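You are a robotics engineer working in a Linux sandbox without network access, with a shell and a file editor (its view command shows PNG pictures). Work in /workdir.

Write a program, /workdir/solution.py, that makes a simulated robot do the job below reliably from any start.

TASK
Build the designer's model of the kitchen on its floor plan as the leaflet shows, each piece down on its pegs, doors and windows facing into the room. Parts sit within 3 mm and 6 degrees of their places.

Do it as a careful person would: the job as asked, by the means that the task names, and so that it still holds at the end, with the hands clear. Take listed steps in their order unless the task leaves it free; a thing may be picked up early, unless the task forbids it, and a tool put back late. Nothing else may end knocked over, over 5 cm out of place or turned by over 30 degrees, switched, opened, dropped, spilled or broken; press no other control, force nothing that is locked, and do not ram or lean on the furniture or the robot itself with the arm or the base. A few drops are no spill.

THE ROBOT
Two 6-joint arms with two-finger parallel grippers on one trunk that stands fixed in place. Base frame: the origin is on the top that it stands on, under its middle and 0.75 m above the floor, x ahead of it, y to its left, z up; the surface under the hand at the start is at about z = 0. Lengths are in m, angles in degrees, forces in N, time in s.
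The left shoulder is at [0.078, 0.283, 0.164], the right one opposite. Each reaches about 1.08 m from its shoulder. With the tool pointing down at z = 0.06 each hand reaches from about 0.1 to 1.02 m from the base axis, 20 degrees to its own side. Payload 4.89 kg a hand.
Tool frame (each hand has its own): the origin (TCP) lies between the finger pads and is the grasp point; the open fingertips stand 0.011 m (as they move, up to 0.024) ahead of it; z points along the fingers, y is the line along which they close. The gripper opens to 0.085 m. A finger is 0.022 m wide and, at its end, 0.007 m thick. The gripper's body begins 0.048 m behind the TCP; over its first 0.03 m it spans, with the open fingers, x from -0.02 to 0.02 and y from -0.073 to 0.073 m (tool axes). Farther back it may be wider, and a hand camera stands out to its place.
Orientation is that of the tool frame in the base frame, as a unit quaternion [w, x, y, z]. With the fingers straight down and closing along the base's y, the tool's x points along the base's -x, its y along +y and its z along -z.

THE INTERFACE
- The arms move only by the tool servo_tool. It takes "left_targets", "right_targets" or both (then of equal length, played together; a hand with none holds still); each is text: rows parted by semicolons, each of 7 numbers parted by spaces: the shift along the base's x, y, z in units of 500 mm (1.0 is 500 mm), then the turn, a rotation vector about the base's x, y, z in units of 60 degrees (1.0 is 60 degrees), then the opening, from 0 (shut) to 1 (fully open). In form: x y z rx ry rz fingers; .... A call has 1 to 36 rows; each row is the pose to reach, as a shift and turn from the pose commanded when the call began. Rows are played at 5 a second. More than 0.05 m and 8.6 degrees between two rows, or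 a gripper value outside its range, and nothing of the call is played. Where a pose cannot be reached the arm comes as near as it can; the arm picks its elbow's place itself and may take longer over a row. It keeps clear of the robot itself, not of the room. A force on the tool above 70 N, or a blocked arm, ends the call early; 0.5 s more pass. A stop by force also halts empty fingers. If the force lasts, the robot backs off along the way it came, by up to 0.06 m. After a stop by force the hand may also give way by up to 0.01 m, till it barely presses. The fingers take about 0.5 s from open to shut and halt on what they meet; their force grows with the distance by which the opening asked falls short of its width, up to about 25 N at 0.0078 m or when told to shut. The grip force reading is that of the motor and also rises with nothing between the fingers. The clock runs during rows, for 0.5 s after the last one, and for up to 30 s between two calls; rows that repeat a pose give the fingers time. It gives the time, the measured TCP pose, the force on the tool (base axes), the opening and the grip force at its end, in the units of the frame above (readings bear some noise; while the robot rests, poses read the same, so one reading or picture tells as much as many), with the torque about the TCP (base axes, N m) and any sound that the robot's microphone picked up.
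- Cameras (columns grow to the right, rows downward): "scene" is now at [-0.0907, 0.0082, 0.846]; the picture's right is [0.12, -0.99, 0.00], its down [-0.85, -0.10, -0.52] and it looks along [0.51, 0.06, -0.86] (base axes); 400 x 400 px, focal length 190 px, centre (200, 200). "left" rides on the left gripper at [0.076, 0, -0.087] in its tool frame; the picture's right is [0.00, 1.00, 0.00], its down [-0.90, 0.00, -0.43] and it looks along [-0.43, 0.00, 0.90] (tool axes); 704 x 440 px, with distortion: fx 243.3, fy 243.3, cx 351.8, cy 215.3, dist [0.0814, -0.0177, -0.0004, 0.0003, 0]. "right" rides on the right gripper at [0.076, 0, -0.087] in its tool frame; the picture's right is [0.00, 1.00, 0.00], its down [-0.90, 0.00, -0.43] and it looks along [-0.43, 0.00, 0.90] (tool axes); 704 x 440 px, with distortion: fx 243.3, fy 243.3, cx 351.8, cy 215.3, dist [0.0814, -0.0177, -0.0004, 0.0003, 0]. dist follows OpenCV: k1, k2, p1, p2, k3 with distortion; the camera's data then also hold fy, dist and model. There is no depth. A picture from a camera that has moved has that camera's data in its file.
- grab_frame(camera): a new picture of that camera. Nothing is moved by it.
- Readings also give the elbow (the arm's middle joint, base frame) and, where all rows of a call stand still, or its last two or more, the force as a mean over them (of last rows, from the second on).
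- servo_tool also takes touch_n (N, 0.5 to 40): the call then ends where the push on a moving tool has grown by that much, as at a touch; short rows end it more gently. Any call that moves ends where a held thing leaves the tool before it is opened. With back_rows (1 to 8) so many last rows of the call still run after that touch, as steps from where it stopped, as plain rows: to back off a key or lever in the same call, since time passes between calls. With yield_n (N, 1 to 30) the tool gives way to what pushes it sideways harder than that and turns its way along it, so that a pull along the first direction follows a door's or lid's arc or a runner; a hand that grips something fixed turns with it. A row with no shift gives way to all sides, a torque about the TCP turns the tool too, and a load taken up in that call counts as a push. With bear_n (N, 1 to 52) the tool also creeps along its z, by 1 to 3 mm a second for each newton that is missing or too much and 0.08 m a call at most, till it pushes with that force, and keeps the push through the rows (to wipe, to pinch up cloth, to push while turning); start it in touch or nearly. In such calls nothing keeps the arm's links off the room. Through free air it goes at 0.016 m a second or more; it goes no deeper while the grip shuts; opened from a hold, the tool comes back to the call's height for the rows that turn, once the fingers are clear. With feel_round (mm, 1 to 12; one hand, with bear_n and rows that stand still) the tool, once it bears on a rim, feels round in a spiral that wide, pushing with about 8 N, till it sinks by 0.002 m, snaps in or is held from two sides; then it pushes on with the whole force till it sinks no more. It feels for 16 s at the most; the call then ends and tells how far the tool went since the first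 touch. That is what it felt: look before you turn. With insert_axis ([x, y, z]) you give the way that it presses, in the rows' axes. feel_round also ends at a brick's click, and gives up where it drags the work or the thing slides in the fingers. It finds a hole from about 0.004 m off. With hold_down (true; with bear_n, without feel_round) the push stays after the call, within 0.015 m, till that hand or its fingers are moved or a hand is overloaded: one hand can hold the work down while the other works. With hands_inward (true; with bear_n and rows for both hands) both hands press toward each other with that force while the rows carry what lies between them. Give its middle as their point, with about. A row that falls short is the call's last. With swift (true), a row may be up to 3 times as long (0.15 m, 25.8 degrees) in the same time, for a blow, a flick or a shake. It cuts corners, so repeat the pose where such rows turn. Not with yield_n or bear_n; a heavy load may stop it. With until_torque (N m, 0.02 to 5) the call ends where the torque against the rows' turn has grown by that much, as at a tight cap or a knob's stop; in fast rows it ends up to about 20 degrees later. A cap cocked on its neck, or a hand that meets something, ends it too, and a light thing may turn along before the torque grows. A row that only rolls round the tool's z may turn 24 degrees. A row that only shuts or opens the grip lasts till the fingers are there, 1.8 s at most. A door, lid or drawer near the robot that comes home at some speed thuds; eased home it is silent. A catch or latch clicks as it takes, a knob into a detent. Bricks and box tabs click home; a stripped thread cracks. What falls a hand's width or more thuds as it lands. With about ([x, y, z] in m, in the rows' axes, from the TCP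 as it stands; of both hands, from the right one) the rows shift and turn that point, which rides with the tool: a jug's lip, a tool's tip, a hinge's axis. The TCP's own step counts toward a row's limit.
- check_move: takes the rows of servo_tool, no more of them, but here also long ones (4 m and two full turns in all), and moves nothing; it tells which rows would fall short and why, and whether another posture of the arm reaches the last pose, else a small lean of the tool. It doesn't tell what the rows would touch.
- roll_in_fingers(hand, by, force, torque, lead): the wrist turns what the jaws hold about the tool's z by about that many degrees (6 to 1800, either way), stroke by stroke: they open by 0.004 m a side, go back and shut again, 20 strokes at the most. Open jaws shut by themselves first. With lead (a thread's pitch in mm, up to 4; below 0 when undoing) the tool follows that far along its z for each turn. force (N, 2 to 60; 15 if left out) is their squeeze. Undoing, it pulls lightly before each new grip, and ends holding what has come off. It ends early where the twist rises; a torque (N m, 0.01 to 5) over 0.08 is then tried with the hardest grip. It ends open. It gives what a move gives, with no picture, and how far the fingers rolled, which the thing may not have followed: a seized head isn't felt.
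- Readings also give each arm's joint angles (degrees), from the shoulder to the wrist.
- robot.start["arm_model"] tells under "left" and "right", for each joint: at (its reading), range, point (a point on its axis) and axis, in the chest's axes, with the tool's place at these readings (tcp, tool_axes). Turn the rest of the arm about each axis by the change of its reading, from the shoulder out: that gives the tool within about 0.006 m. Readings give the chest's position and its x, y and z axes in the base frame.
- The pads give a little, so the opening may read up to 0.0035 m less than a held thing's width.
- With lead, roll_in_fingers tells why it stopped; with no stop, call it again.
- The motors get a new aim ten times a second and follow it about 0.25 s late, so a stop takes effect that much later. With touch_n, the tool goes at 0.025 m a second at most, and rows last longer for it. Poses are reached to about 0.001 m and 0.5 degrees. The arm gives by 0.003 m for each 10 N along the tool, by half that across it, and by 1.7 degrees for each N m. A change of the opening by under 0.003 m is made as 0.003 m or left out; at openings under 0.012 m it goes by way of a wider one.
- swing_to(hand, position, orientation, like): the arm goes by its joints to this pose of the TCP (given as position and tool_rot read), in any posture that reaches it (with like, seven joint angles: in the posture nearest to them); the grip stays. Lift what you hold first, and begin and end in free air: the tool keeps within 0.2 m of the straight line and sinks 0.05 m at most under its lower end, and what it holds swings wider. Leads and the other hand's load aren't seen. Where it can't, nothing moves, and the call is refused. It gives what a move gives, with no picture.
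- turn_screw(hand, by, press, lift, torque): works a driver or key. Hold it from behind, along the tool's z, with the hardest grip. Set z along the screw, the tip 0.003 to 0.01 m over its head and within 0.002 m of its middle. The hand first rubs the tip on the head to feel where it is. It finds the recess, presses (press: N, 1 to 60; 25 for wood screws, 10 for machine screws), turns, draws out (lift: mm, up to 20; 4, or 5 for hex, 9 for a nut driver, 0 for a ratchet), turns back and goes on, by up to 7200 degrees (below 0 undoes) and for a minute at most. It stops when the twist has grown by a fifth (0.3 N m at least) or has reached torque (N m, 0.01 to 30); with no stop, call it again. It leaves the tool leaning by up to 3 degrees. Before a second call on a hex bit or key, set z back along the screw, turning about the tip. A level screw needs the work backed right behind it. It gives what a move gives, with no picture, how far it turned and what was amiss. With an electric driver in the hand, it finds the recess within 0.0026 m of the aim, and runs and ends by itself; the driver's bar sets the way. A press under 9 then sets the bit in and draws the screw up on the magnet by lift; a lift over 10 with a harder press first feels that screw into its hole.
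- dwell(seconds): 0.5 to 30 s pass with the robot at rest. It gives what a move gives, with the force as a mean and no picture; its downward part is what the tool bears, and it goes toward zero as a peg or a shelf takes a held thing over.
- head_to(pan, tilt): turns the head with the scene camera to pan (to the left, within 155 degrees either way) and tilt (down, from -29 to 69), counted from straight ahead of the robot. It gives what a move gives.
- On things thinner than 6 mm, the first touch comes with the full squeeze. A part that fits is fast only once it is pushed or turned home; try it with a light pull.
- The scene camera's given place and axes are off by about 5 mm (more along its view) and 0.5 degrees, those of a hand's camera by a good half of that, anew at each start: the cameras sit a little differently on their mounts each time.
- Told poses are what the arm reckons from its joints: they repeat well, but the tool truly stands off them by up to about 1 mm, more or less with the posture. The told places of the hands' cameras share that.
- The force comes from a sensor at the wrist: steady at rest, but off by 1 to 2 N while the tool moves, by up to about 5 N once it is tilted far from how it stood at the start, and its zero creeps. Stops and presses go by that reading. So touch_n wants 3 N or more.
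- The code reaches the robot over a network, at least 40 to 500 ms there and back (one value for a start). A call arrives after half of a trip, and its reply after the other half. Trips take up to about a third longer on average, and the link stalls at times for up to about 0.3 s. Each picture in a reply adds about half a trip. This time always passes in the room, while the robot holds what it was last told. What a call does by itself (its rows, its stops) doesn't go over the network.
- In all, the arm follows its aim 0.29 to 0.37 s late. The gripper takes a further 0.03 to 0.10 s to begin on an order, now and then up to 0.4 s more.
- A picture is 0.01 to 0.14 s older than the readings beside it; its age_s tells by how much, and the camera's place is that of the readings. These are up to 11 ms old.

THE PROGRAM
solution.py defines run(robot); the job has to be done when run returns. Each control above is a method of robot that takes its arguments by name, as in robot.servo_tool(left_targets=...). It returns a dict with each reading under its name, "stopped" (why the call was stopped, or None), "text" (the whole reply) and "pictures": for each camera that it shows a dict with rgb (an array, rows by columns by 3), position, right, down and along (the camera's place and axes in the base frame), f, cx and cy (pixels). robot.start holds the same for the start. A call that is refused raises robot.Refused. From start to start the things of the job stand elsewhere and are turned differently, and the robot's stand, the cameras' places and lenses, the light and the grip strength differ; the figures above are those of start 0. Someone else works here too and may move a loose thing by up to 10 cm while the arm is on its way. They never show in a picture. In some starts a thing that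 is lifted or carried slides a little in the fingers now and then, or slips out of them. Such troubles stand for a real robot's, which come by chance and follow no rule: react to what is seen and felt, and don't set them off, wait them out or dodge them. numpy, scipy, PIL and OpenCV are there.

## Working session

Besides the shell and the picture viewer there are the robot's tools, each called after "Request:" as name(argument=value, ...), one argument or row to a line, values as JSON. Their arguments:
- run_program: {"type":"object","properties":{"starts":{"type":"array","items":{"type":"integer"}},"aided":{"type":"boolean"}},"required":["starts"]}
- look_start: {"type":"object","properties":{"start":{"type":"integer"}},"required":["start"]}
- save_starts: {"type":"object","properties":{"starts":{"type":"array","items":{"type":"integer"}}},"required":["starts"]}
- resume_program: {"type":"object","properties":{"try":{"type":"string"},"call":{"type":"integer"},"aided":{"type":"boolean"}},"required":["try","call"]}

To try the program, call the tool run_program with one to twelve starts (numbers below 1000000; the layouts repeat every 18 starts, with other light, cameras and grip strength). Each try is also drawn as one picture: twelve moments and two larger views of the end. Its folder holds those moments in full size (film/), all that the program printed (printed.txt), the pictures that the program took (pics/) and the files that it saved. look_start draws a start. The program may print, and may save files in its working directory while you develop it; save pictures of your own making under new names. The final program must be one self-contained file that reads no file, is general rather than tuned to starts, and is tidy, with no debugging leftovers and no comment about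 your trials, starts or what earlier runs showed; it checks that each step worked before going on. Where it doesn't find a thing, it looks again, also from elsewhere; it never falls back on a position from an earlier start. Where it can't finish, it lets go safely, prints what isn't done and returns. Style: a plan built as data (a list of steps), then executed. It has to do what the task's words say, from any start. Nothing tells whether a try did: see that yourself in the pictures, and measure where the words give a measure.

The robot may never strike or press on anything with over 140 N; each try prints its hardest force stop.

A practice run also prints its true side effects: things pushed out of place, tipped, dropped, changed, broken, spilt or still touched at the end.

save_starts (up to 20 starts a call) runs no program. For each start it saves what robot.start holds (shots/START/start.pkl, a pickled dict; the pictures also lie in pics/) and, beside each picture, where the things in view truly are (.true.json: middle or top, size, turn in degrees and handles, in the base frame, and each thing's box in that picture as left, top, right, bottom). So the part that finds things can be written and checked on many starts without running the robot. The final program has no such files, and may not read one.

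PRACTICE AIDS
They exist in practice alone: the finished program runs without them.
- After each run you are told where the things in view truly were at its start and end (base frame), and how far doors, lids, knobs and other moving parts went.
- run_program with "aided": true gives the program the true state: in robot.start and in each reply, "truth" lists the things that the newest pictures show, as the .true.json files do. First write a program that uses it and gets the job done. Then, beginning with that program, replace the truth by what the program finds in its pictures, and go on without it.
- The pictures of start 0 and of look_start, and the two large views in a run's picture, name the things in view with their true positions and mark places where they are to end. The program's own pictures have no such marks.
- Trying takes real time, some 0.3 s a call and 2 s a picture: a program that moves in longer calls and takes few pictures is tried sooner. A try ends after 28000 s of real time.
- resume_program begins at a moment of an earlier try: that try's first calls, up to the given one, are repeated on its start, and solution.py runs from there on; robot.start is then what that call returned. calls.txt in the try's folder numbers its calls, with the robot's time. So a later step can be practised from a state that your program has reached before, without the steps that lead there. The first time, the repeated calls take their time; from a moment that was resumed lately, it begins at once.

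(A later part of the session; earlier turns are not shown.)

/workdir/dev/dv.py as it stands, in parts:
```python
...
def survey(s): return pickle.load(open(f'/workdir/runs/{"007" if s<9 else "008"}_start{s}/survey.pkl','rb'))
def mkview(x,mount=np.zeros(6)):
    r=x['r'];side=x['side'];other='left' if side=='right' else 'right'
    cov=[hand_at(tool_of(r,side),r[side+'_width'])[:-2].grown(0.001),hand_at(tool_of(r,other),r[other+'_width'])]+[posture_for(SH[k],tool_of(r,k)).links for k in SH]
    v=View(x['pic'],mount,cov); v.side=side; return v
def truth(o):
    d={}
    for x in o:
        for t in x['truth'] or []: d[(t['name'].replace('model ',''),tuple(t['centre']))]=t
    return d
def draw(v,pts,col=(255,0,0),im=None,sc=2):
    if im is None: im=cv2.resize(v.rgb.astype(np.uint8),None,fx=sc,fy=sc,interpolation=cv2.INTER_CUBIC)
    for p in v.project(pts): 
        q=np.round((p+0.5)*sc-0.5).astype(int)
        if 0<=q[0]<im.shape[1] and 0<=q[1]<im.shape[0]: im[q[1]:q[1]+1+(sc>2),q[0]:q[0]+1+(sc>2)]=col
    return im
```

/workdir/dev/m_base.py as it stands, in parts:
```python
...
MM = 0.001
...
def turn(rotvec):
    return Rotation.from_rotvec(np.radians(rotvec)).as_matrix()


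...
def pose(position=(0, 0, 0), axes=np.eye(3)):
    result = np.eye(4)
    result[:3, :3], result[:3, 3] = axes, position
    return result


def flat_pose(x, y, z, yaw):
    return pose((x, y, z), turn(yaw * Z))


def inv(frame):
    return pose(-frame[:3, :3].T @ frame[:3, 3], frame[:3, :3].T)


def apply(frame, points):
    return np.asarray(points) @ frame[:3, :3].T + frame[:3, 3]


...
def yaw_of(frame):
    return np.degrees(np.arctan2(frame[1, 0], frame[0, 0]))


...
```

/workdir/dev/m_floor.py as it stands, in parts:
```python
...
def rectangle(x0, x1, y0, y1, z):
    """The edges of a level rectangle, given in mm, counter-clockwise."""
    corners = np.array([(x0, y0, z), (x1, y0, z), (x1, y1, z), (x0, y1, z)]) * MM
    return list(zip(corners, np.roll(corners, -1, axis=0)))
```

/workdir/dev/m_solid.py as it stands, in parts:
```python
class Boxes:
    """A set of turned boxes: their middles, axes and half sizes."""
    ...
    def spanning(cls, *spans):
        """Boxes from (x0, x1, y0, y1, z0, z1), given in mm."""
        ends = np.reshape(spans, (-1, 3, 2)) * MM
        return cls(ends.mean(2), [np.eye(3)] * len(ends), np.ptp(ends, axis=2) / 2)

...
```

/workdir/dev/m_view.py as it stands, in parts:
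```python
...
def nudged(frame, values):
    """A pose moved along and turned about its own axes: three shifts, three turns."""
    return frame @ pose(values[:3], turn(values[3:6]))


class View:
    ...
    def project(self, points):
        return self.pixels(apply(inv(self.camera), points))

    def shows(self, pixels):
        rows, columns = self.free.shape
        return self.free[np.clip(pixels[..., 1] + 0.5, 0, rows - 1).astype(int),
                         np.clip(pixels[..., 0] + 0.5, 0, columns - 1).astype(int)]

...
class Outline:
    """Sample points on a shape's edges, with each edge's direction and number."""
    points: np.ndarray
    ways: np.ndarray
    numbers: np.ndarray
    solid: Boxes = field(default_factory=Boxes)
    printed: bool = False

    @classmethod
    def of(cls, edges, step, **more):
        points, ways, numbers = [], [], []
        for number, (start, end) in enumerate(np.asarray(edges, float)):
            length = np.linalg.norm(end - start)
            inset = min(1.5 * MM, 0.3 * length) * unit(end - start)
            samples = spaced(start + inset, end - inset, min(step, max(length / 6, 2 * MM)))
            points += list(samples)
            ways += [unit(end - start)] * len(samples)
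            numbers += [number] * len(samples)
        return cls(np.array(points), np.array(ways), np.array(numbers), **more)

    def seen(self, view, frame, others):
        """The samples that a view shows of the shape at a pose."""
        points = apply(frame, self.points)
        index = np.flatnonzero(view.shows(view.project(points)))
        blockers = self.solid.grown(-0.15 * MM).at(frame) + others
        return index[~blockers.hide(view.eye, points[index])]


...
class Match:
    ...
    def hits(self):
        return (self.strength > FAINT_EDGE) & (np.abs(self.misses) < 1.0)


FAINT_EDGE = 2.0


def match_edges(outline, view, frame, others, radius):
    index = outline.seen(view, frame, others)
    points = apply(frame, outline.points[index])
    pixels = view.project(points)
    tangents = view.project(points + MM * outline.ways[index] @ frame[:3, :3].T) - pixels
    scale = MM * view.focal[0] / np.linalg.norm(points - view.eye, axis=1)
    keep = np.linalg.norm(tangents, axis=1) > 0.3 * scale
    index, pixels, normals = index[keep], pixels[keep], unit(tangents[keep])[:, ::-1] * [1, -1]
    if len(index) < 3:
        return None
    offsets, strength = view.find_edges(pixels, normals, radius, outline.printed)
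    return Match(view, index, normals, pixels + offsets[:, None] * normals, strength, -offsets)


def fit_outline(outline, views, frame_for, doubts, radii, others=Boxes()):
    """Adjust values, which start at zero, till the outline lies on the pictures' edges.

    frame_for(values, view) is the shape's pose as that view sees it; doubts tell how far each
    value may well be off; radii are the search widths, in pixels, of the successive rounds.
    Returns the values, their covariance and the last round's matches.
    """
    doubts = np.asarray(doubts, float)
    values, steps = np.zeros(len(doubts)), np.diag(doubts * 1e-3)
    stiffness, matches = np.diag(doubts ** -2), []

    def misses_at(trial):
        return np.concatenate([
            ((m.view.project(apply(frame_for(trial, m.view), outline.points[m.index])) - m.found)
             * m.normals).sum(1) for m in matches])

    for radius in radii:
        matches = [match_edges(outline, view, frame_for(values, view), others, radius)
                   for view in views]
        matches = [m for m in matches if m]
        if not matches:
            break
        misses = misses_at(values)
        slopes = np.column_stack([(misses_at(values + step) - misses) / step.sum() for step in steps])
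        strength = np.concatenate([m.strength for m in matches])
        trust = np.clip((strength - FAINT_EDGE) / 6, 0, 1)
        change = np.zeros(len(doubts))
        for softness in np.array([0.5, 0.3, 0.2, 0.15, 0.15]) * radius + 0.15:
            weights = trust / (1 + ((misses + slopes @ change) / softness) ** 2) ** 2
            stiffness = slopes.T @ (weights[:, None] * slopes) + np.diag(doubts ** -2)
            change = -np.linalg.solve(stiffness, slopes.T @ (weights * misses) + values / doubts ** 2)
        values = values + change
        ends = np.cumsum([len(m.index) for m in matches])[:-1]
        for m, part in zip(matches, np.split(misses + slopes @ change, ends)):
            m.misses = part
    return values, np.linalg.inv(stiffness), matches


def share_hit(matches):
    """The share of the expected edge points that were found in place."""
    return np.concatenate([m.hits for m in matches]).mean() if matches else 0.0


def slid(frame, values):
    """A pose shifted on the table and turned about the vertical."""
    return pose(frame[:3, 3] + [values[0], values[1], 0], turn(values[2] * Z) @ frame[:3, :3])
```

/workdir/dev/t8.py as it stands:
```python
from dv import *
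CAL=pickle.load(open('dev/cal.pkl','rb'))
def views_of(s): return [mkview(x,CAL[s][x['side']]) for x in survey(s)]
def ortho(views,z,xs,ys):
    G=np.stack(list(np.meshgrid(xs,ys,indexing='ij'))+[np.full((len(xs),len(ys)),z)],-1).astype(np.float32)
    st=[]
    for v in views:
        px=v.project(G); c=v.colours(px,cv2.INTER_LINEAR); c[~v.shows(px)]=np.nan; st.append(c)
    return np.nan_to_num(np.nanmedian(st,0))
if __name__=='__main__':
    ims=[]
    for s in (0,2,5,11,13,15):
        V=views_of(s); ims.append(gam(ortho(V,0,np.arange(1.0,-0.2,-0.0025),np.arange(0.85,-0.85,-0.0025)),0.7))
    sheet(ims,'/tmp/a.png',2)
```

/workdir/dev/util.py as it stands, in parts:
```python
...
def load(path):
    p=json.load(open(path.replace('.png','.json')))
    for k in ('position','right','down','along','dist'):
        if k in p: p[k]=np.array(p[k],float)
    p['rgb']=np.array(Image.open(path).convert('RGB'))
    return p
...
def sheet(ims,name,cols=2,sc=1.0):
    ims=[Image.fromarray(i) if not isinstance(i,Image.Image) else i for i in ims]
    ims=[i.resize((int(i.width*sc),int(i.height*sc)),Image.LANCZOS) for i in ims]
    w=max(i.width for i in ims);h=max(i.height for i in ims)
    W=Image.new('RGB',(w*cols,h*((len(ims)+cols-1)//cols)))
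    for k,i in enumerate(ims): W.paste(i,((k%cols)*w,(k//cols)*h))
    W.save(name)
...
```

View /tmp/a.png

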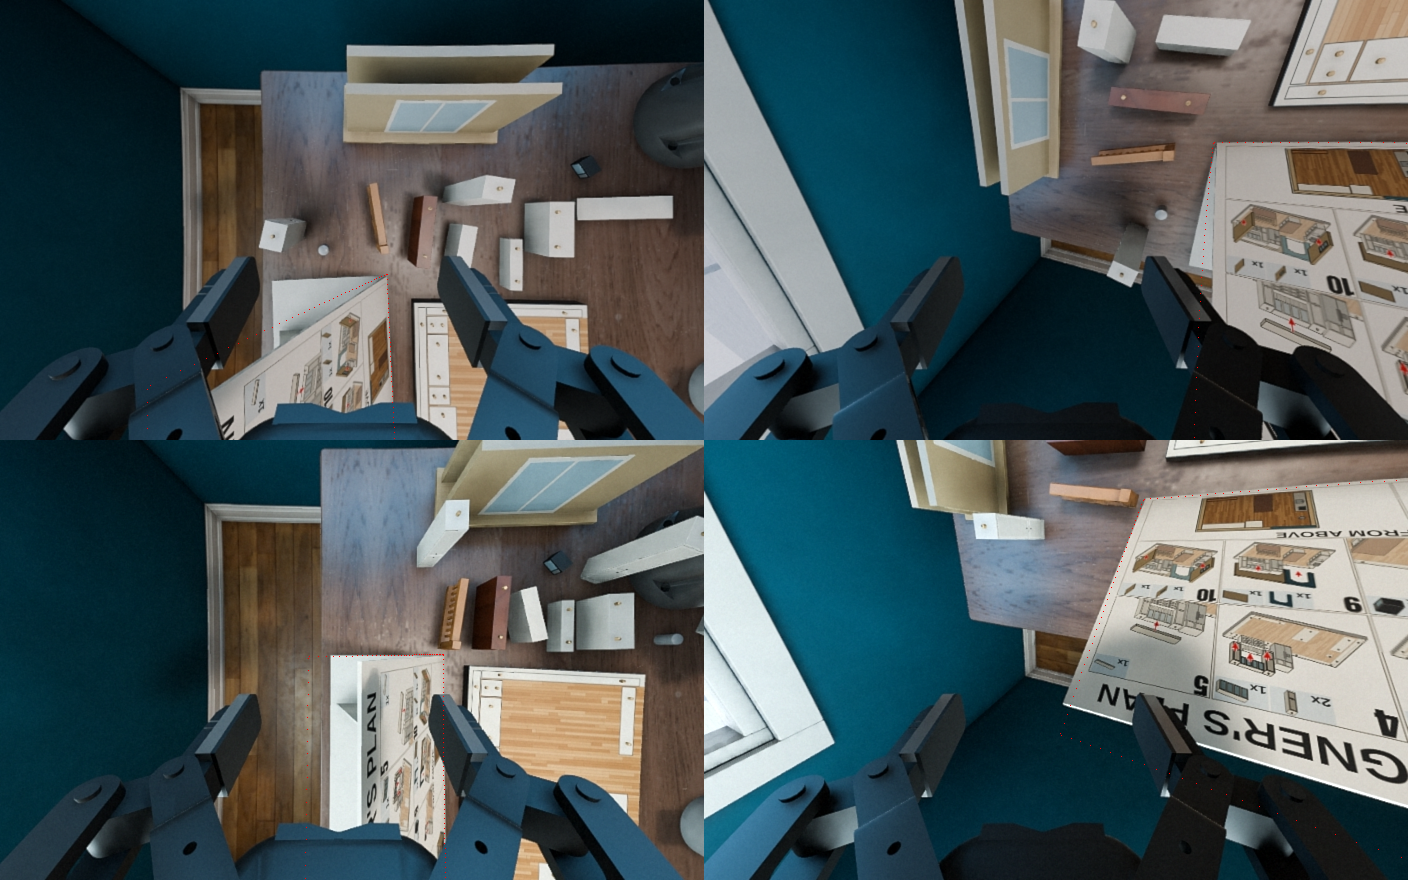

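```bash
cd /workdir; cat > dev/t9.py <<'E'
from t8 import *
W,L,LEAN=0.43,0.31,30
ol=Outline.of(rectangle(-215,215,0,310,0),0.008,printed=True)
def board(F,p): return F@pose((0,0,0.0065+p[3]),turn((90-LEAN-p[2])*X))@np.diag([1+p[0],1+p[1],1,1])
ims=[]
for s,(dx,dy) in {0:(0.006,0.165),11:(-0.018,0.158),5:(0.025,0.158),7:(-0.021,0.152),9:(0,0.183),16:(-0.008,0.151)}.items():
    V=views_of(s); F=CAL[s]['F']; best=None; t=time.time()
    c=apply(F,(dx,dy,0)); B=flat_pose(*c,-90)
    for dl in (-10,-5,0,5):
      for dL in (-0.15,-0.08,0,0.08):
        p0=np.array([0,dL,dl,0])
        x,C,ms=fit_outline(ol,V,lambda v,_:board(slid(B,v),p0+v[3:]),[0.005,0.005,1,0.02,0.05,3,0.003],[12,8,6,4,3,2])
        sc=sum(m.hits.sum() for m in ms)
        if best is None or sc>best[0]: best=(sc,slid(B,x),p0+x[3:],share_hit(ms))
    _,B,p,sh=best; rel=inv(F)@B
    print(s,np.round(rel[:2,3],3),round(yaw_of(B),1),'w',round(W*(1+p[0]),3),'l',round(L*(1+p[1]),3),'lean',round(LEAN+p[2],1),'z',round(p[3]+0.0065,4),round(sh,2),round(time.time()-t,1))
    if s in (0,11):
        for i in (6,7): ims.append(draw(V[i],apply(board(B,p),ol.points),sc=1))
sheet(ims,'/tmp/a.png',2)
E
python dev/t9.py 2>/dev/null
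```

```text
0 [0.006 0.165] -87.7 w 0.419 l 0.269 lean 30.0 z 0.0063 0.84 2.5
11 [-0.019  0.157] -90.0 w 0.419 l 0.269 lean 29.8 z 0.0066 0.8 2.8
5 [0.024 0.158] -89.9 w 0.419 l 0.268 lean 30.0 z 0.0065 0.79 2.5
7 [-0.019  0.152] -89.9 w 0.435 l 0.257 lean 30.0 z 0.007 0.72 2.4
9 [-0.001  0.183] -90.2 w 0.42 l 0.253 lean 30.0 z 0.0067 0.75 2.4
16 [-0.008  0.151] -90.1 w 0.419 l 0.257 lean 29.8 z 0.0065 0.83 2.1
```

```bash
cd /workdir; python - <<'E'
import re
p='dev/m_view.py'; s=open(p).read()
s=s.replace('''    """Sample points on a shape's edges, with each edge's direction and number."""
    points: np.ndarray
    ways: np.ndarray
    numbers: np.ndarray
    solid: Boxes = field(default_factory=Boxes)
    printed: bool = False
''','''    """Sample points on a shape's edges, with each edge's direction and number.

    A flat outline runs counter-clockwise round bright areas.  Its edges from number first_inked on
    are drawn lines, which a blurred picture shows a little to the bright side.
    """
    points: np.ndarray
    ways: np.ndarray
    numbers: np.ndarray
    solid: Boxes = field(default_factory=Boxes)
    flat: bool = False
    first_inked: int = 1000
''')
s=s.replace("outline.printed","outline.flat")
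s=s.replace('''    doubts = np.asarray(doubts, float)
    values, steps = np.zeros(len(doubts)), np.diag(doubts * 1e-3)
    stiffness, matches = np.diag(doubts ** -2), []

    def misses_at(trial):
        return np.concatenate([
            ((m.view.project(apply(frame_for(trial, m.view), outline.points[m.index])) - m.found)
             * m.normals).sum(1) for m in matches])

    for radius in radii:
        matches = [match_edges(outline, view, frame_for(values, view), others, radius)
                   for view in views]
''','''    doubts = np.r_[doubts, 0.3]
    values, steps = np.zeros(len(doubts)), np.diag(doubts * 1e-3)
    stiffness, matches = np.diag(doubts ** -2), []
    inked = outline.numbers >= outline.first_inked

    def misses_at(trial):
        return np.concatenate([
            ((m.view.project(apply(frame_for(trial[:-1], m.view), outline.points[m.index])) - m.found)
             * m.normals).sum(1) + (INK_SHIFT + trial[-1]) * inked[m.index] for m in matches])

    for radius in radii:
        matches = [match_edges(outline, view, frame_for(values[:-1], view), others, radius)
                   for view in views]
''')
s=s.replace("    return values, np.linalg.inv(stiffness), matches","    return values[:-1], np.linalg.inv(stiffness)[:-1, :-1], matches")
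s=s.replace("FAINT_EDGE = 2.0\n","FAINT_EDGE, INK_SHIFT = 2.0, 0.6\n")
s+='''

def top_view(view, height, grid):
    """What a view shows of a level plane at the points of a grid, and where it shows it."""
    pixels = view.project(np.dstack([grid, np.full(grid.shape[:2], height, np.float32)]))
    return view.colours(pixels, cv2.INTER_LINEAR), view.shows(pixels)


def grid_over(x0, x1, y0, y1, cell):
    """Points of the table: x runs with the columns and y with the rows."""
    return np.dstack(np.meshgrid(np.arange(x0, x1, cell), np.arange(y0, y1, cell))).astype(np.float32)
'''
open(p,'w').write(s)
E
cat > dev/m_floor.py <<'E'


# ----------------------------------------------------------------------------
# The floor plan and the leaflet
# ----------------------------------------------------------------------------

def rectangle(x0, x1, y0, y1, z):
    """The edges of a level rectangle, given in mm, counter-clockwise."""
    corners = np.array([(x0, y0, z), (x1, y0, z), (x1, y1, z), (x0, y1, z)]) * MM
    return list(zip(corners, np.roll(corners, -1, axis=0)))


def plate_outline(footprints):
    spans = [PLATE_SPAN, *footprints]
    return Outline.of([edge for span in spans for edge in rectangle(*span, PLATE_TOP)], 4 * MM,
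                      flat=True, first_inked=4)


FOOTPRINTS = [step.footprint for step in PLAN if step.at[2] == PLATE_TOP]
PLATE_ROUGH = plate_outline([span for span in FOOTPRINTS if min(span[1] - span[0], span[3] - span[2]) > 18])
PLATE_FINE = plate_outline(FOOTPRINTS)
LEAFLET_LEAN = pose((0, 0, 6.5 * MM), turn(60 * X))
LEAFLET_OUTLINE = Outline.of(rectangle(-210, 210, 0, 269, 0), 8 * MM, flat=True)
LEAFLET_SOLID = (Boxes.spanning((-211, 211, -2, 271, -8, 1)).at(LEAFLET_LEAN)
                 + Boxes.spanning((-211, 211, -2, 180, 0, 8), (-170, 170, 60, 180, 0, 100)))


def spot_plate(views, cell=3 * MM):
    """The plate's rough pose: where the pattern of its white areas shows best."""
    grid = grid_over(-0.05, 0.8, -0.5, 0.5, cell)
    total, count = 0, 1e-6
    for view in views:
        colours, shown = top_view(view, PLATE_TOP * MM, grid)
        total, count = total + shown * colours[..., 2] / np.percentile(view.rgb[..., 2], 95), count + shown
    blueness = (total / count).astype(np.float32)
    reach = round(0.235 / cell)
    around = np.dstack([grid_over(-reach, reach + 1, -reach, reach + 1, 1) * cell / MM, np.zeros((2 * reach + 1,) * 2)])
    best = -np.inf, None
    for yaw in range(0, 360, 2):
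        x, y, _ = np.moveaxis(around @ turn(yaw * Z), 2, 0)
        inside = [(x > x0) & (x < x1) & (y > y0) & (y < y1) for x0, x1, y0, y1 in [PLATE_SPAN, *FOOTPRINTS]]
        white = np.any(inside[1:], axis=0)
        pattern = white / white.sum() - (inside[0] & ~white) / (inside[0] & ~white).sum()
        scores = cv2.filter2D(blueness, -1, pattern, borderType=cv2.BORDER_CONSTANT)
        if scores.max() > best[0]:
            best = scores.max(), flat_pose(*grid.reshape(-1, 2)[scores.argmax()], 0, yaw)
    return best[1]


def calibrate(views, floor):
    """The plate's pose and one camera's error on its mount, from views at several yaws."""
    mount, doubts = np.zeros(6), [10 * MM, 10 * MM, 3] + [4 * MM] * 3 + [0.5] * 3
    for outline, radii in (PLATE_ROUGH, (10, 8, 5, 3)), (PLATE_FINE, (2, 1.5, 1.5)):
        def as_seen(values, view):
            return view.camera @ inv(nudged(view.told, mount + values[3:])) @ slid(floor, values)

        values, _, matches = fit_outline(outline, views, as_seen, doubts, radii)
        floor, mount = slid(floor, values), mount + values[3:]
    return floor, mount, share_hit(matches)


def find_leaflet(views, floor):
    """The pose of the leaflet's lower edge, looked for behind the plate."""
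    best = -1, None
    for x, y in itertools.product((-0.04, -0.013, 0.013, 0.04), (0.15, 0.175, 0.2)):
        guess = floor @ pose((x, y, 0))
        values, _, matches = fit_outline(LEAFLET_OUTLINE, views, lambda v, _: slid(guess, v) @ LEAFLET_LEAN,
                                         [0.03, 0.03, 6], (20, 12, 8, 5, 3))
        best = max(best, (share_hit(matches), slid(guess, values)), key=lambda found: found[0])
    return best[1], best[0]
E
cat > dev/m_kit.py <<'E'


# ----------------------------------------------------------------------------
# The kit and the plan, in mm.  The floor plan's frame lies under the plate's middle, with x to the
# right and y to the back wall; a piece's frame lies under its middle and, once built, has those axes.
# ----------------------------------------------------------------------------

PLATE_SPAN, PLATE_TOP, PEG = (-178, 178, -131, 131), 20, 6


@dataclass(frozen=True, eq=False)
class Kind:
    name: str
    size: tuple
    front: tuple = None
    pegs: tuple = ()
    extras: tuple = ()

    @functools.cached_property
    def block(self):
        x, y, z = self.size
        return Boxes.spanning((-x / 2, x / 2, -y / 2, y / 2, 0, z))

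    @functools.cached_property
    def solid(self):
        top = self.size[2]
        return self.block + Boxes.spanning(*self.extras, *[(x - 2, x + 2, y - 2, y + 2, top, top + PEG) for x, y in self.pegs])

    @functools.cached_property
    def outline(self):
        corners = self.block.corners()[0]
        edges = [(corners[i], corners[i | bit]) for bit in (4, 2, 1) for i in range(8) if not i & bit]
        return Outline.of(edges, 3 * MM, solid=self.solid)


NEAR, RIGHT, LEFT = (0, -1, 0), (1, 0, 0), (-1, 0, 0)
CHEST = Kind("drawer chest", (79, 33, 50), NEAR, ((-25, 7.5), (25, 7.5)))
FRIDGE = Kind("fridge", (50, 42, 98), NEAR, ((-14, 0), (14, 0)))
NICHE = Kind("beadboard niche", (79, 18, 27), NEAR, ((-25, 0), (25, 0)))
CUPBOARD = Kind("fridge cupboard", (50, 42, 32), NEAR)
PANTRY = Kind("pantry", (27, 33, 125), NEAR, ((0, 0),))
CHINA = Kind("china cupboard", (79, 22, 47), NEAR)
CROWN = Kind("crown molding", (136, 33, 12))
KNEE_WALL = Kind("knee wall", (106, 20, 58), None, ((-35, 0), (35, 0)))
ISLAND_BASE = Kind("island base", (48, 118, 43), RIGHT, ((0, -40), (0, 40)))
SINK_UNIT = Kind("sink unit", (32, 133, 41), RIGHT, ((0, -45), (0, 45)))
BALUSTRADE = Kind("balustrade", (106, 12, 52), LEFT, (), ((-53, -41, -6, 6, 52, 58),))
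ISLAND_TOP = Kind("island top", (55, 126, 10))
COUNTER = Kind("sink counter", (34, 135, 10), RIGHT, (), ((-17, 0, -5, 5, 10, 24),))
BIN = Kind("pedal bin", (16, 16, 23))
MICROWAVE = Kind("microwave", (20, 28, 17), RIGHT)
ARCH = Kind("arch", (116, 12, 140))
HUTCH_WALL = Kind("hutch wall", (224, 12, 140))
PATIO_WALL = Kind("patio door wall", (12, 236, 125), LEFT)
WINDOW_WALL = Kind("window wall", (12, 236, 110), RIGHT)


@dataclass(frozen=True, eq=False)
class Step:
    """Put a piece of a kind down with its frame at a point of the floor plan's frame."""
    kind: Kind
    at: tuple

    @property
    def footprint(self):
        (x, y, _), (width, depth, _) = self.at, self.kind.size
        return x - width / 2, x + width / 2, y - depth / 2, y + depth / 2


PLAN = [
    Step(CHEST, (89.4, 95.3, 20)), Step(FRIDGE, (-6, 90.8, 20)),
    Step(NICHE, (89.4, 102.8, 70)), Step(CUPBOARD, (-6, 90.8, 118)),
    Step(PANTRY, (35, 95.3, 20)), Step(CHINA, (89.4, 100.8, 97)), Step(PANTRY, (143.9, 95.3, 20)),
    Step(CROWN, (89.4, 95.3, 145)),
    Step(KNEE_WALL, (104.6, -109, 20)), Step(ISLAND_BASE, (-32.8, -55.2, 20)), Step(SINK_UNIT, (-140.6, -51.2, 20)),
    Step(BALUSTRADE, (104.6, -109, 78)), Step(ISLAND_TOP, (-32.8, -55.2, 63)), Step(COUNTER, (-140.6, -51.2, 61)),
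    Step(BIN, (-139.8, 61.8, 20)), Step(MICROWAVE, (-140.6, 0, 71)),
    Step(ARCH, (-113.3, 119, 20)), Step(HUTCH_WALL, (59.3, 119, 20)),
    Step(PATIO_WALL, (165.1, -6, 20)), Step(WINDOW_WALL, (-165.1, -6, 20)),
]
E
cat > dev/t10.py <<'E'
from dv import *
CAL={}
for s in range(18):
    o=survey(s); t=[v for k,v in truth(o).items() if k[0]=='floor'][0]
    V=[mkview(x) for x in o]; t0=time.time()
    F0=spot_plate(V[:4]+V[10:14]); t1=time.time()-t0; CAL[s]={}; out=[]
    for side,ids in (('right',range(4)),('left',range(10,14))):
        F,m,sh=calibrate([V[i] for i in ids],F0); CAL[s][side]=m; CAL[s]['F']=F; CAL[s]['F'+side]=F
        out.append(f"{np.round((F[:2,3]-t['centre'][:2])*1000,1)} {yaw_of(F)-t['yaw']:.2f} {sh:.2f} {np.round(m[:3]*1000,1)}")
    for v in V: v.camera=nudged(v.told,CAL[s][v.side])
    B,sh=find_leaflet(V,F); CAL[s]['B']=B
    print(s,np.round((F0[:2,3]-t['centre'][:2])*1000),round(yaw_of(F0)-t['yaw']),*out,np.round((inv(F)@B)[:2,3],3),round(yaw_of(B),1),round(sh,2),round(t1,1),round(time.time()-t0,1))
pickle.dump(CAL,open('dev/cal.pkl','wb'))
E
python dev/t10.py
```

```text
0 [-0.  0.] -1 [-0.3 -0.6] -0.33 0.97 [1.  1.2 3.9] [-0.4 -1.4] 0.01 0.98 [-1.9 -0.1  0. ] [0.007 0.165] -87.7 0.69 1.3 3.0
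1 [ 3. -2.] -1 [ 0.7 -0.4] -0.29 0.99 [-1.5 -2.  -6.7] [ 0.5 -0.4] -0.08 0.99 [1.5 0.1 2.1] [0.007 0.157] -90.1 0.85 1.4 3.1
2 [ 188. -309.] 66 [ 188.1 -312.1] 66.43 0.23 [-0.3  0.6 -1.5] [ 189.4 -312.4] 67.18 0.20 [ 1.3 -2.9 -0.9] [-0.039  0.199] -28.8 0.23 1.2 2.4
3 [4. 2.] 0 [1.2 0.2] 0.14 0.98 [-0.9  0.8  0.6] [1.8 0.2] 0.14 0.98 [ 2.3 -0.5  7.6] [0.008 0.168] -90.0 0.79 1.3 2.8
4 [2. 1.] 1 [ 0.4 -0.2] -0.08 0.97 [ 1.8 -0.   4. ] [0.6 0.6] -0.00 0.98 [-0.3  1.7  5.1] [0.012 0.158] -90.0 0.8 1.4 3.0
5 [ 103. -151.] 85 [ 105.4 -143.5] 87.54 0.19 [ 0.2 -4.9  3.5] [  98.5 -144.2] 86.75 0.19 [ 2.7 -0.3  7.8] [0.005 0.149] 0.4 0.18 1.2 2.7
6 [221. 222.] 183 [219.2 221.4] 182.71 0.24 [-6.7  1.5 -1. ] [219.1 217.9] 182.81 0.26 [-6.4  2.5  2.4] [-0.042  0.149] 89.5 0.26 1.2 2.5
7 [-1.  0.] 1 [-0.5 -0.4] 0.47 0.98 [-0.3 -0.3 -6.5] [-0.6 -0.7] 0.20 0.99 [-2.3  2.6 -5.1] [0.011 0.152] -89.9 0.81 1.3 2.9
8 [ 3. -0.] 0 [1.2 0.9] -0.60 0.99 [-1.6  0.  -0.5] [1.2 0.8] -0.62 0.98 [ 0.4  1.  -0.7] [0.006 0.151] -89.6 0.79 1.3 2.9
9 [249. 207.] 180 [247.7 204.6] 179.59 0.25 [-4.4  2.5  1.9] [245.1 203.6] 179.69 0.22 [1.3 0.5 4.7] [0.014 0.197] 88.1 0.27 1.4 3.0
10 [-31. 261.] -79 [-32.5 260.7] -78.29 0.18 [-2.   2.8  3.3] [-30.  260.7] -79.28 0.17 [1.6 0.2 1.2] [0.044 0.152] -164.3 0.19 1.3 2.9
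11 [ 254. -174.] 67 [ 255.1 -176.4] 67.61 0.22 [ 2.5 -2.6 -4.8] [ 252.5 -173.3] 67.26 0.25 [-2.3 -3.3  4.4] [0.04 0.2 ] -26.2 0.22 1.3 2.8
12 [ 168. -293.] 58 [ 168.2 -297.6] 56.79 0.13 [ 2.3 -0.4 -3.9] [ 169.4 -295.6] 58.13 0.20 [ 0.  -0.5 -3.8] [-0.037  0.201] -30.4 0.22 1.2 2.4
13 [-27. 265.] -79 [-28.4 265.7] -78.53 0.21 [-2.7  5.2  2. ] [-27.7 266.5] -78.19 0.21 [-0.1  2.5  1.3] [-0.018  0.173] -168.8 0.26 1.3 2.8
14 [0. 1.] 0 [0.  0.5] 0.38 0.98 [ 0.1 -0.1 -5. ] [-0.2  0.4] 0.29 0.97 [1.3 2.7 3.7] [0.007 0.16 ] -90.0 0.79 1.3 3.0
15 [ 1. -2.] 0 [ 0.3 -0.6] -0.05 0.99 [-0.6 -2.  -5.4] [ 0.6 -0.5] 0.02 0.98 [-0.4  0.2 -2.7] [-0.029  0.154] -90.4 0.83 1.3 2.9
16 [-2. -2.] -1 [ 0.4 -0. ] -0.95 0.96 [ 2.3  3.3 -7.2] [0.2 0. ] -0.58 0.99 [-1.2  3.1 -3.7] [0.003 0.151] -90.0 0.68 1.2 2.8
17 [1. 3.] 1 [0.3 0.4] 0.18 0.99 [-0.8  0.2  8.8] [-0.   0.2] 0.14 0.99 [1.4 1.2 5.6] [-0.006  0.172] -90.0 0.85 1.3 2.7
```

```bash
cd /workdir; python - <<'E'
p='dev/m_floor.py'; s=open(p).read()
a=s.index('def spot_plate'); b=s.index('def calibrate')
s=s[:a]+'''def spot_plate(views, cell=3 * MM):
    """The plate's rough pose: where the pattern of its white areas shows best."""
    grid = grid_over(-0.15, 0.85, -0.5, 0.5, cell)
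    total, count = 0, 1e-6
    for view in views:
        colours, shown = top_view(view, PLATE_TOP * MM, grid)
        total, count = total + shown * colours[..., 2] / np.percentile(view.rgb[..., 2], 95), count + shown
    blue = (total / count).astype(np.float32)
    plan = grid_over(*np.multiply(PLATE_SPAN, MM), cell)
    x, y = np.moveaxis(plan / MM, 2, 0)
    white = np.any([(x > x0) & (x < x1) & (y > y0) & (y < y1) for x0, x1, y0, y1 in FOOTPRINTS], axis=0)
    white |= (np.abs(x) > 160) | (y > 113)
    best = -1, None
    for yaw in range(0, 360, 2):
        scores = cv2.matchTemplate(turned(blue, yaw), white.astype(np.float32), cv2.TM_CCOEFF_NORMED)
        row, column = np.unravel_index(scores.argmax(), scores.shape)
        if scores[row, column] > best[0]:
            corner = flat_pose(*turned(grid, yaw)[row, column], 0, yaw)
            best = scores[row, column], corner @ pose((*-plan[0, 0], 0))
    return best[1]


'''+s[b:]
open(p,'w').write(s)
p='dev/m_view.py'; s=open(p).read()
s+='''

def turned(image, yaw):
    """A picture over a grid, laid anew so that its columns run along the given yaw."""
    rows, columns = image.shape[:2]
    matrix = cv2.getRotationMatrix2D((columns / 2, rows / 2), float(yaw), 1)
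    return cv2.warpAffine(image, matrix, (columns, rows))
'''
open(p,'w').write(s)
E
python dev/t10.py
```

```text
0 [ 1. -1.] -1 [-0.3 -0.6] -0.33 0.97 [1.  1.2 3.9] [-0.4 -1.4] 0.01 0.98 [-1.9 -0.1  0. ] [0.007 0.165] -87.7 0.69 0.5 2.2
1 [-0. -0.] -1 [ 0.7 -0.4] -0.29 0.99 [-1.5 -2.  -6.7] [ 0.5 -0.4] -0.08 0.99 [1.5 0.1 2.1] [0.007 0.157] -90.1 0.85 0.4 1.9
2 [-2. -1.] 0 [ 0.1 -0.6] -0.21 0.97 [-0.2  3.7  0. ] [ 0.  -0.2] -0.05 0.98 [1.1 0.2 0.9] [0.016 0.172] -90.0 0.83 0.4 1.7
3 [1. 1.] 0 [1.2 0.2] 0.14 0.98 [-0.9  0.8  0.6] [1.8 0.2] 0.14 0.98 [ 2.3 -0.5  7.6] [0.008 0.168] -90.0 0.79 0.5 2.2
4 [ 0. -0.] 1 [ 0.4 -0.2] -0.08 0.97 [ 1.8 -0.   4. ] [0.6 0.6] -0.00 0.98 [-0.3  1.7  5.1] [0.012 0.158] -90.0 0.8 0.5 2.2
5 [ 221. -224.] 61 [ 221.3 -222.1] 61.06 0.19 [0.7 1.3 1.9] [ 218.9 -222.1] 61.23 0.20 [-1.3  0.9  5.6] [-0.012  0.178] -23.1 0.18 0.5 1.8
6 [ 213. -298.] 81 [ 213.1 -296.1] 82.59 0.23 [ 5.1 -2.9 -3.3] [ 213.  -297.6] 81.19 0.24 [ 2.3 -4.3 -0.6] [-0.037  0.204] -11.0 0.24 0.5 1.8
7 [-4. -1.] 1 [-0.5 -0.4] 0.47 0.98 [-0.3 -0.3 -6.5] [-0.6 -0.7] 0.20 0.99 [-2.3  2.6 -5.1] [0.011 0.152] -89.9 0.81 0.5 1.9
8 [ 1. -1.] 0 [1.2 0.9] -0.60 0.99 [-1.6  0.  -0.5] [1.2 0.8] -0.62 0.98 [ 0.4  1.  -0.7] [0.006 0.151] -89.6 0.79 0.5 1.9
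9 [ 1. -1.] 0 [1.2 0.2] -0.01 0.98 [-1.3  0.1  2.3] [ 1.4 -0.7] -0.15 0.98 [1.  0.7 0.1] [-0.001  0.183] -90.1 0.83 0.5 2.1
10 [-2. -1.] -1 [1.1 0.4] 0.11 0.99 [-2.7 -0.1 -0.5] [1.1 0.3] 0.37 0.99 [-1.5  2.3 -0.9] [0.006 0.167] -90.1 0.79 0.5 2.1
11 [ 0. -1.] 1 [-0.4  0.6] 0.48 0.99 [ 3.   0.6 -3.1] [-0.5 -0. ] 0.29 0.99 [ 0.5 -1.8 -0.4] [-0.03   0.157] -90.0 0.77 0.5 2.3
12 [-1. -0.] 0 [-0.1 -0.3] -0.27 0.98 [ 0.5 -0.9 -1.7] [ 0.2 -0.4] -0.55 0.99 [2.4 0.4 0.3] [0.018 0.174] -90.1 0.83 0.5 2.1
13 [-3. -0.] 1 [ 0.2 -0.2] 0.45 0.99 [-0.7  1.3 -3.8] [-0.1 -0.4] 0.34 0.99 [ 3.1  0.4 -3.1] [-0.003  0.162] -88.1 0.84 0.4 1.8
14 [-1. -0.] 0 [0.  0.5] 0.38 0.98 [ 0.1 -0.1 -5. ] [-0.2  0.4] 0.29 0.97 [1.3 2.7 3.7] [0.007 0.16 ] -90.0 0.79 0.4 1.8
15 [-0. -0.] 0 [ 0.3 -0.6] -0.05 0.99 [-0.6 -2.  -5.4] [ 0.6 -0.5] 0.02 0.98 [-0.4  0.2 -2.7] [-0.029  0.154] -90.4 0.83 0.5 2.0
16 [-4. -0.] 1 [ 0.4 -0. ] -0.95 0.96 [ 2.3  3.3 -7.2] [0.2 0. ] -0.58 0.99 [-1.2  3.1 -3.7] [0.003 0.151] -90.0 0.68 0.5 2.1
17 [-1.  2.] 1 [0.3 0.4] 0.18 0.99 [-0.8  0.2  8.8] [-0.   0.2] 0.14 0.99 [1.4 1.2 5.6] [-0.006  0.172] -90.0 0.85 0.5 2.0
```

```bash
cd /workdir; grep -rh -i "strip" runs/*/printed.txt shots/*/pics/*.true.json runs/*/pics/*.true.json 2>/dev/null | head -3 | cut -c1-300; python - <<'E'
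import pickle,glob,json
seen=set()
for f in glob.glob('/workdir/runs/*/ex*.pkl')+glob.glob('/workdir/runs/*/survey.pkl'):
    o=pickle.load(open(f,'rb'))
    for x in o:
        if isinstance(x,dict):
            for t in x.get('truth') or []:
                if any(k in t['name'] for k in('strip','balus','knee','leaf','arch','window','patio')):
                    k=(f.split('/')[-2][4:],t['name'],tuple(t['centre']),tuple(t.get('size',())),t.get('yaw'))
                    if k not in seen: seen.add(k)
import collections
print(collections.Counter(k[1] for k in seen))
for k in sorted(seen):
    if k[0] in('start0','start11'): print(k)
E
```

```text
Counter({'model arch': 18, 'model patio door wall': 14, 'model window wall': 3, 'model knee wall': 1})
('start0', 'model arch', (0.294, 0.476, 0.078), (0.116, 0.012, 0.14), 4.0)
('start11', 'model arch', (0.308, 0.368, 0.078), (0.116, 0.012, 0.14), 4.0)
('start11', 'model patio door wall', (0.315, -0.505, 0.071), (0.012, 0.236, 0.125), -90.0)
```

```bash
cd /workdir; python - <<'E'
p='dev/m_view.py'; s=open(p).read()
a=s.index('def top_view')
s=s[:a]+'''CELL = 2 * MM


def grid_over(x0, x1, y0, y1):
    """Points of a level plane: x runs with the columns and y with the rows."""
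    return np.dstack(np.meshgrid(np.arange(x0, x1, CELL), np.arange(y0, y1, CELL))).astype(np.float32)


def edge_field(views, height, grid):
    """Edges at a height on which the views agree, as complex numbers at twice their normal's angle."""
    points = np.dstack([grid, np.full(grid.shape[:2], height, np.float32)])
    total, weight = np.zeros(grid.shape[:2], np.complex64), np.full(grid.shape[:2], 0.5, np.float32)
    for view in views:
        coarse = view.project(points[::4, ::4]).astype(np.float32)
        near = (np.linalg.norm(points[::4, ::4] - view.eye, axis=2) < 0.55) & view.shows(coarse)
        if not near.any():
            continue
        part = tuple(slice(4 * span.start, 4 * span.stop) for span in ndimage.find_objects(near.astype(int))[0])
        pixels = view.project(points[part])
        level = cv2.GaussianBlur(np.log(view.colours(pixels, cv2.INTER_LINEAR) + 12), (0, 0), 0.6)
        slope = cv2.Sobel(level, -1, 1, 0, scale=1 / 8) + 1j * cv2.Sobel(level, -1, 0, 1, scale=1 / 8)
        square = (slope ** 2).sum(2) / 3
        shown = cv2.erode(view.shows(pixels).astype(np.uint8), np.ones((5, 5)))
        total[part] += shown * square / (cv2.dilate(np.abs(square), np.ones((3, 3))) + 0.04 ** 2)
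        weight[part] += shown
    return total / weight


class Turned:
    """An edge field laid anew along a yaw, for scoring rectangles that are turned that way."""

    def __init__(self, edges, grid, yaw):
        rows, columns = edges.shape
        self.yaw, axes = yaw, turn(yaw * Z)[:2, :2]
        corners = np.array([(0, 0), (columns, 0), (0, rows), (columns, rows)]) @ axes
        first, size = corners.min(0), np.ptp(corners, axis=0).astype(int) + 1
        self.frame = flat_pose(*(grid[0, 0] + CELL * axes @ first), 0, yaw)
        across = (edges * np.exp(-2j * np.radians(yaw))).real.astype(np.float32)
        self.across = cv2.warpAffine(across, np.column_stack([axes, axes @ first]), tuple(size),
                                     flags=cv2.INTER_LINEAR | cv2.WARP_INVERSE_MAP)

    def sides(self, x0, x1, y0, y1):
        """For each cell as the origin: how well each side of a rectangle, in mm, lies on an edge."""
        x0, x1, y0, y1 = np.multiply((x0, x1, y0, y1), MM / CELL)
        along_y = cv2.blur(self.across, (1, int(y1 - y0 - 1) | 1))
        along_x = cv2.blur(-self.across, (int(x1 - x0 - 1) | 1, 1))
        x, y = (x0 + x1) / 2, (y0 + y1) / 2
        return [cv2.warpAffine(image, np.array([(1, 0, -dx), (0, 1, -dy)]), image.shape[::-1])
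                for image, dx, dy in ((along_y, x0, y), (along_y, x1, y), (along_x, x, y0), (along_x, x, y1))]

    def place(self, row, column):
        return self.frame @ pose((column * CELL, row * CELL, 0))
'''
open(p,'w').write(s)
p='dev/m_floor.py'; s=open(p).read()
a=s.index('def spot_plate'); b=s.index('def calibrate')
s=s[:a]+'''def spot_plate(views):
    """The plate's rough pose: where its rim and its large footprints show best."""
    grid = grid_over(-0.05, 0.75, -0.42, 0.42)
    edges, best = edge_field(views, PLATE_TOP * MM, grid), (-np.inf, None)
    for yaw in range(0, 360, 2):
        laid = Turned(edges, grid, yaw)
        scores = sum(sum(laid.sides(*span)) for span in [PLATE_SPAN, *LARGE_FOOTPRINTS])
        if scores.max() > best[0]:
            best = scores.max(), laid.place(*np.unravel_index(scores.argmax(), scores.shape))
    return best[1]


'''+s[b:]
s=s.replace('''PLATE_ROUGH = plate_outline([span for span in FOOTPRINTS if min(span[1] - span[0], span[3] - span[2]) > 18])
PLATE_FINE = plate_outline(FOOTPRINTS)''','''LARGE_FOOTPRINTS = [(x0, x1, y0, y1) for x0, x1, y0, y1 in FOOTPRINTS if min(x1 - x0, y1 - y0) > 18 and max(x1 - x0, y1 - y0) > 40]
PLATE_ROUGH, PLATE_FINE = plate_outline(LARGE_FOOTPRINTS), plate_outline(FOOTPRINTS)''')
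open(p,'w').write(s)
E
python dev/t10.py | cut -c1-40,90-
```

```text
0 [-0. -2.] -1 [-0.3 -0.6] -0.33 0.97 [1] [0.006 0.165] -87.7 0.7 5.4 6.9
1 [ 1. -2.] -1 [ 0.7 -0.4] -0.29 0.99 [-1] [0.007 0.157] -90.1 0.85 5.3 6.8
2 [-0. -1.] 0 [ 0.1 -0.6] -0.21 0.97 [-0] [0.016 0.172] -90.0 0.83 5.4 7.1
3 [1. 1.] 0 [1.2 0.2] 0.14 0.98 [-0.9  0008 0.168] -90.0 0.79 5.5 7.2
4 [-0.  0.] 1 [ 0.4 -0.2] -0.08 0.97 [ 11] [0.012 0.158] -90.0 0.81 4.9 6.3
5 [-1.  0.] -1 [0.1 0.1] -0.04 0.99 [-0.6] [0.013 0.159] -89.9 0.72 4.7 6.2
6 [1. 1.] 1 [0.2 0.4] 0.41 0.99 [ 2.2  3.004  0.156] -90.1 0.79 5.8 7.4
7 [-2. -1.] 1 [-0.5 -0.4] 0.47 0.98 [-0.1] [0.011 0.152] -89.9 0.81 5.3 6.8
8 [-0.  1.] 0 [1.2 0.9] -0.59 0.99 [-1.6 [0.006 0.151] -89.6 0.79 5.4 7.0
9 [1. 0.] 0 [1.2 0.2] -0.01 0.98 [-1.3  0.001  0.183] -90.1 0.83 5.7 7.2
10 [1. 1.] 1 [1.1 0.4] 0.11 0.99 [-2.7 -.006 0.167] -90.1 0.79 5.3 6.7
11 [-2. -0.] 1 [-0.4  0.6] 0.48 0.99 [ 3.4] [-0.03   0.157] -90.0 0.77 5.2 7.0
12 [-0. -0.] 0 [-0.1 -0.3] -0.27 0.98 [ 3] [0.018 0.174] -90.1 0.83 6.0 7.5
13 [1. 1.] 1 [ 0.2 -0.2] 0.45 0.99 [-0.7] [-0.003  0.162] -88.1 0.84 5.0 6.5
14 [ 1. -1.] 0 [0.  0.5] 0.38 0.98 [ 0.10.007 0.16 ] -90.0 0.79 5.4 7.0
15 [ 1. -2.] 0 [ 0.3 -0.6] -0.05 0.99 [-2.7] [-0.029  0.154] -90.4 0.83 5.4 6.8
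16 [-2. -1.] -1 [ 0.4 -0. ] -0.95 0.96 [3.7] [0.003 0.151] -90.0 0.68 5.1 6.7
17 [1. 1.] -1 [0.3 0.4] 0.18 0.99 [-0.8 0.006  0.172] -90.0 0.85 4.9 6.5
```

```bash
cd /workdir; cat > dev/m_detect.py <<'E'


# ----------------------------------------------------------------------------
# Finding the pieces
# ----------------------------------------------------------------------------

def spot_tops(views, grid, height, width, depth, count):
    """Likely poses, with their scores, of a level rectangle of a size in mm at a height."""
    edges, found = edge_field(views, height, grid), []
    for yaw in np.arange(0, 180, 2 if max(width, depth) > 100 else 4):
        laid = Turned(edges, grid, yaw)
        sides = laid.sides(-width / 2, width / 2, -depth / 2, depth / 2)
        scores = sum(sides) / 8 + functools.reduce(np.minimum, sides) / 2
        rows, columns = np.nonzero((scores > 0.08) & (scores == cv2.dilate(scores, np.ones((5, 5)))))
        for k in np.argsort(-scores[rows, columns])[:count]:
            found.append((scores[rows[k], columns[k]], laid.place(rows[k], columns[k])))
    kept = []
    for score, place in sorted(found, key=lambda item: -item[0]):
        if len(kept) < count and all(np.linalg.norm(place[:2, 3] - other[:2, 3]) > 8 * MM for _, other in kept):
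            kept.append((score, place))
    return kept
E
cat > dev/t11.py <<'E'
from t8 import *
KINDS=list(dict.fromkeys(st.kind for st in PLAN))
res={}
for s in map(int,sys.argv[1:]):
    o=survey(s); V=views_of(s); T=truth(o); t0=time.time()
    grid=grid_over(-0.2,0.8,-0.66,0.66); line=[]
    for k in KINDS:
        base=0.008 if max(k.size[:2])>200 or k is ARCH else 0
        c=spot_tops(V,grid,k.size[2]*MM+base,*k.size[:2],6); res[s,k.name]=c
        tt=[v for kk,v in T.items() if kk[0]==k.name]
        if tt:
            d=[min(np.linalg.norm(p[:2,3]-t['centre'][:2]) for t in tt)<0.005 for _,p in c]
            line.append(k.name[:8]+':'+' '.join(('*' if g else '')+'%d'%(sc*100) for (sc,_),g in list(zip(c,d))[:max(3,d.index(True)+1 if any(d) else 0)]))
        else: line.append(k.name[:8]+'?'+' '.join('%d'%(sc*100) for sc,_ in c[:3]))
    print(s,round(time.time()-t0),' | '.join(line),flush=True)
    pickle.dump({k:v for k,v in res.items() if k[0]==s},open(f'/tmp/cand{s}.pkl','wb'))
E
export OMP_NUM_THREADS=1 OPENBLAS_NUM_THREADS=1; python dev/t11.py 0 3 11 & python dev/t11.py 5 8 15; wait
```

```text
0 32 drawer c:*47 31 25 | fridge:*35 25 18 | beadboar:*49 21 17 | fridge c:*40 34 17 | pantry:*41 *35 22 | china cu:*36 24 20 | crown mo:*48 40 39 | knee wal?31 20 18 | island b:*52 21 19 | sink uni:*43 29 28 | balustra?27 17 17 | island t:*27 25 20 | sink cou:*40 30 30 | pedal bi:34 *33 32 | microwav:23 22 21 *21 | arch:*38 26 25 | hutch wa:*40 24 19 | patio do?46 28 24 | window w?44 32 21
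5 32 drawer c:*29 28 27 | fridge:*40 19 16 | beadboar:*47 19 18 | fridge c:*40 30 18 | pantry:*30 21 19 | china cu:*40 21 20 | crown mo:44 *44 43 | knee wal?34 20 19 | island b:*54 21 19 | sink uni:*47 30 17 | balustra?27 18 17 | island t:*39 24 19 | sink cou:*48 36 35 | pedal bi:35 30 26 *24 | microwav:*24 24 22 | arch:*40 20 20 | hutch wa:*44 30 25 | patio do:*48 31 28 | window w:*37 26 21
3 31 drawer c:*49 26 26 | fridge:*34 23 19 | beadboar:*41 22 16 | fridge c:*44 30 17 | pantry:*42 *35 23 | china cu:*35 21 21 | crown mo:47 *42 41 | knee wal?25 20 19 | island b:*48 20 20 | sink uni:*46 27 24 | balustra?34 18 17 | island t:*31 22 19 | sink cou:*45 34 29 | pedal bi:41 30 *29 | microwav:28 22 *20 | arch:*47 24 22 | hutch wa:*40 27 25 | patio do:*38 26 24 | window w?37 28 23
8 33 drawer c:*52 25 24 | fridge:*42 24 20 | beadboar:*50 22 20 | fridge c:*48 30 19 | pantry:*34 *26 22 | china cu:*42 25 18 | crown mo:51 *46 41 | knee wal?34 21 19 | island b:*46 22 20 | sink uni:*55 33 30 | balustra?29 18 18 | island t:*37 23 20 | sink cou:*48 40 28 | pedal bi:36 *33 32 | microwav:29 23 *22 | arch:*41 24 23 | hutch wa:26 25 *24 | patio do:*41 28 28 | window w?37 30 27
11 30 drawer c:*43 29 24 | fridge:*44 22 21 | beadboar:*47 22 17 | fridge c:*46 32 11 | pantry:*33 *24 22 | china cu:*42 19 18 | crown mo:48 43 30 | knee wal?45 20 18 | island b:*40 21 19 | sink uni:*51 27 17 | balustra?22 18 17 | island t:*35 18 18 | sink cou:*47 34 23 | pedal bi:41 37 31 | microwav:*29 26 26 | arch:*40 22 21 | hutch wa:*42 34 22 | patio do:*44 35 29 | window w?40 37 22
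15 30 drawer c:27 *25 24 | fridge:*41 21 18 | beadboar:*48 22 18 | fridge c:*42 36 18 | pantry:*45 *32 24 | china cu:*41 25 20 | crown mo:43 37 *36 | knee wal?31 20 18 | island b:*53 20 19 | sink uni:*47 25 24 | balustra?32 20 19 | island t:*47 24 19 | sink cou:*48 29 27 | pedal bi:46 *37 33 | microwav:*38 33 24 | arch:*52 25 22 | hutch wa:*38 27 25 | patio do:*46 33 33 | window w?49 33 22
```

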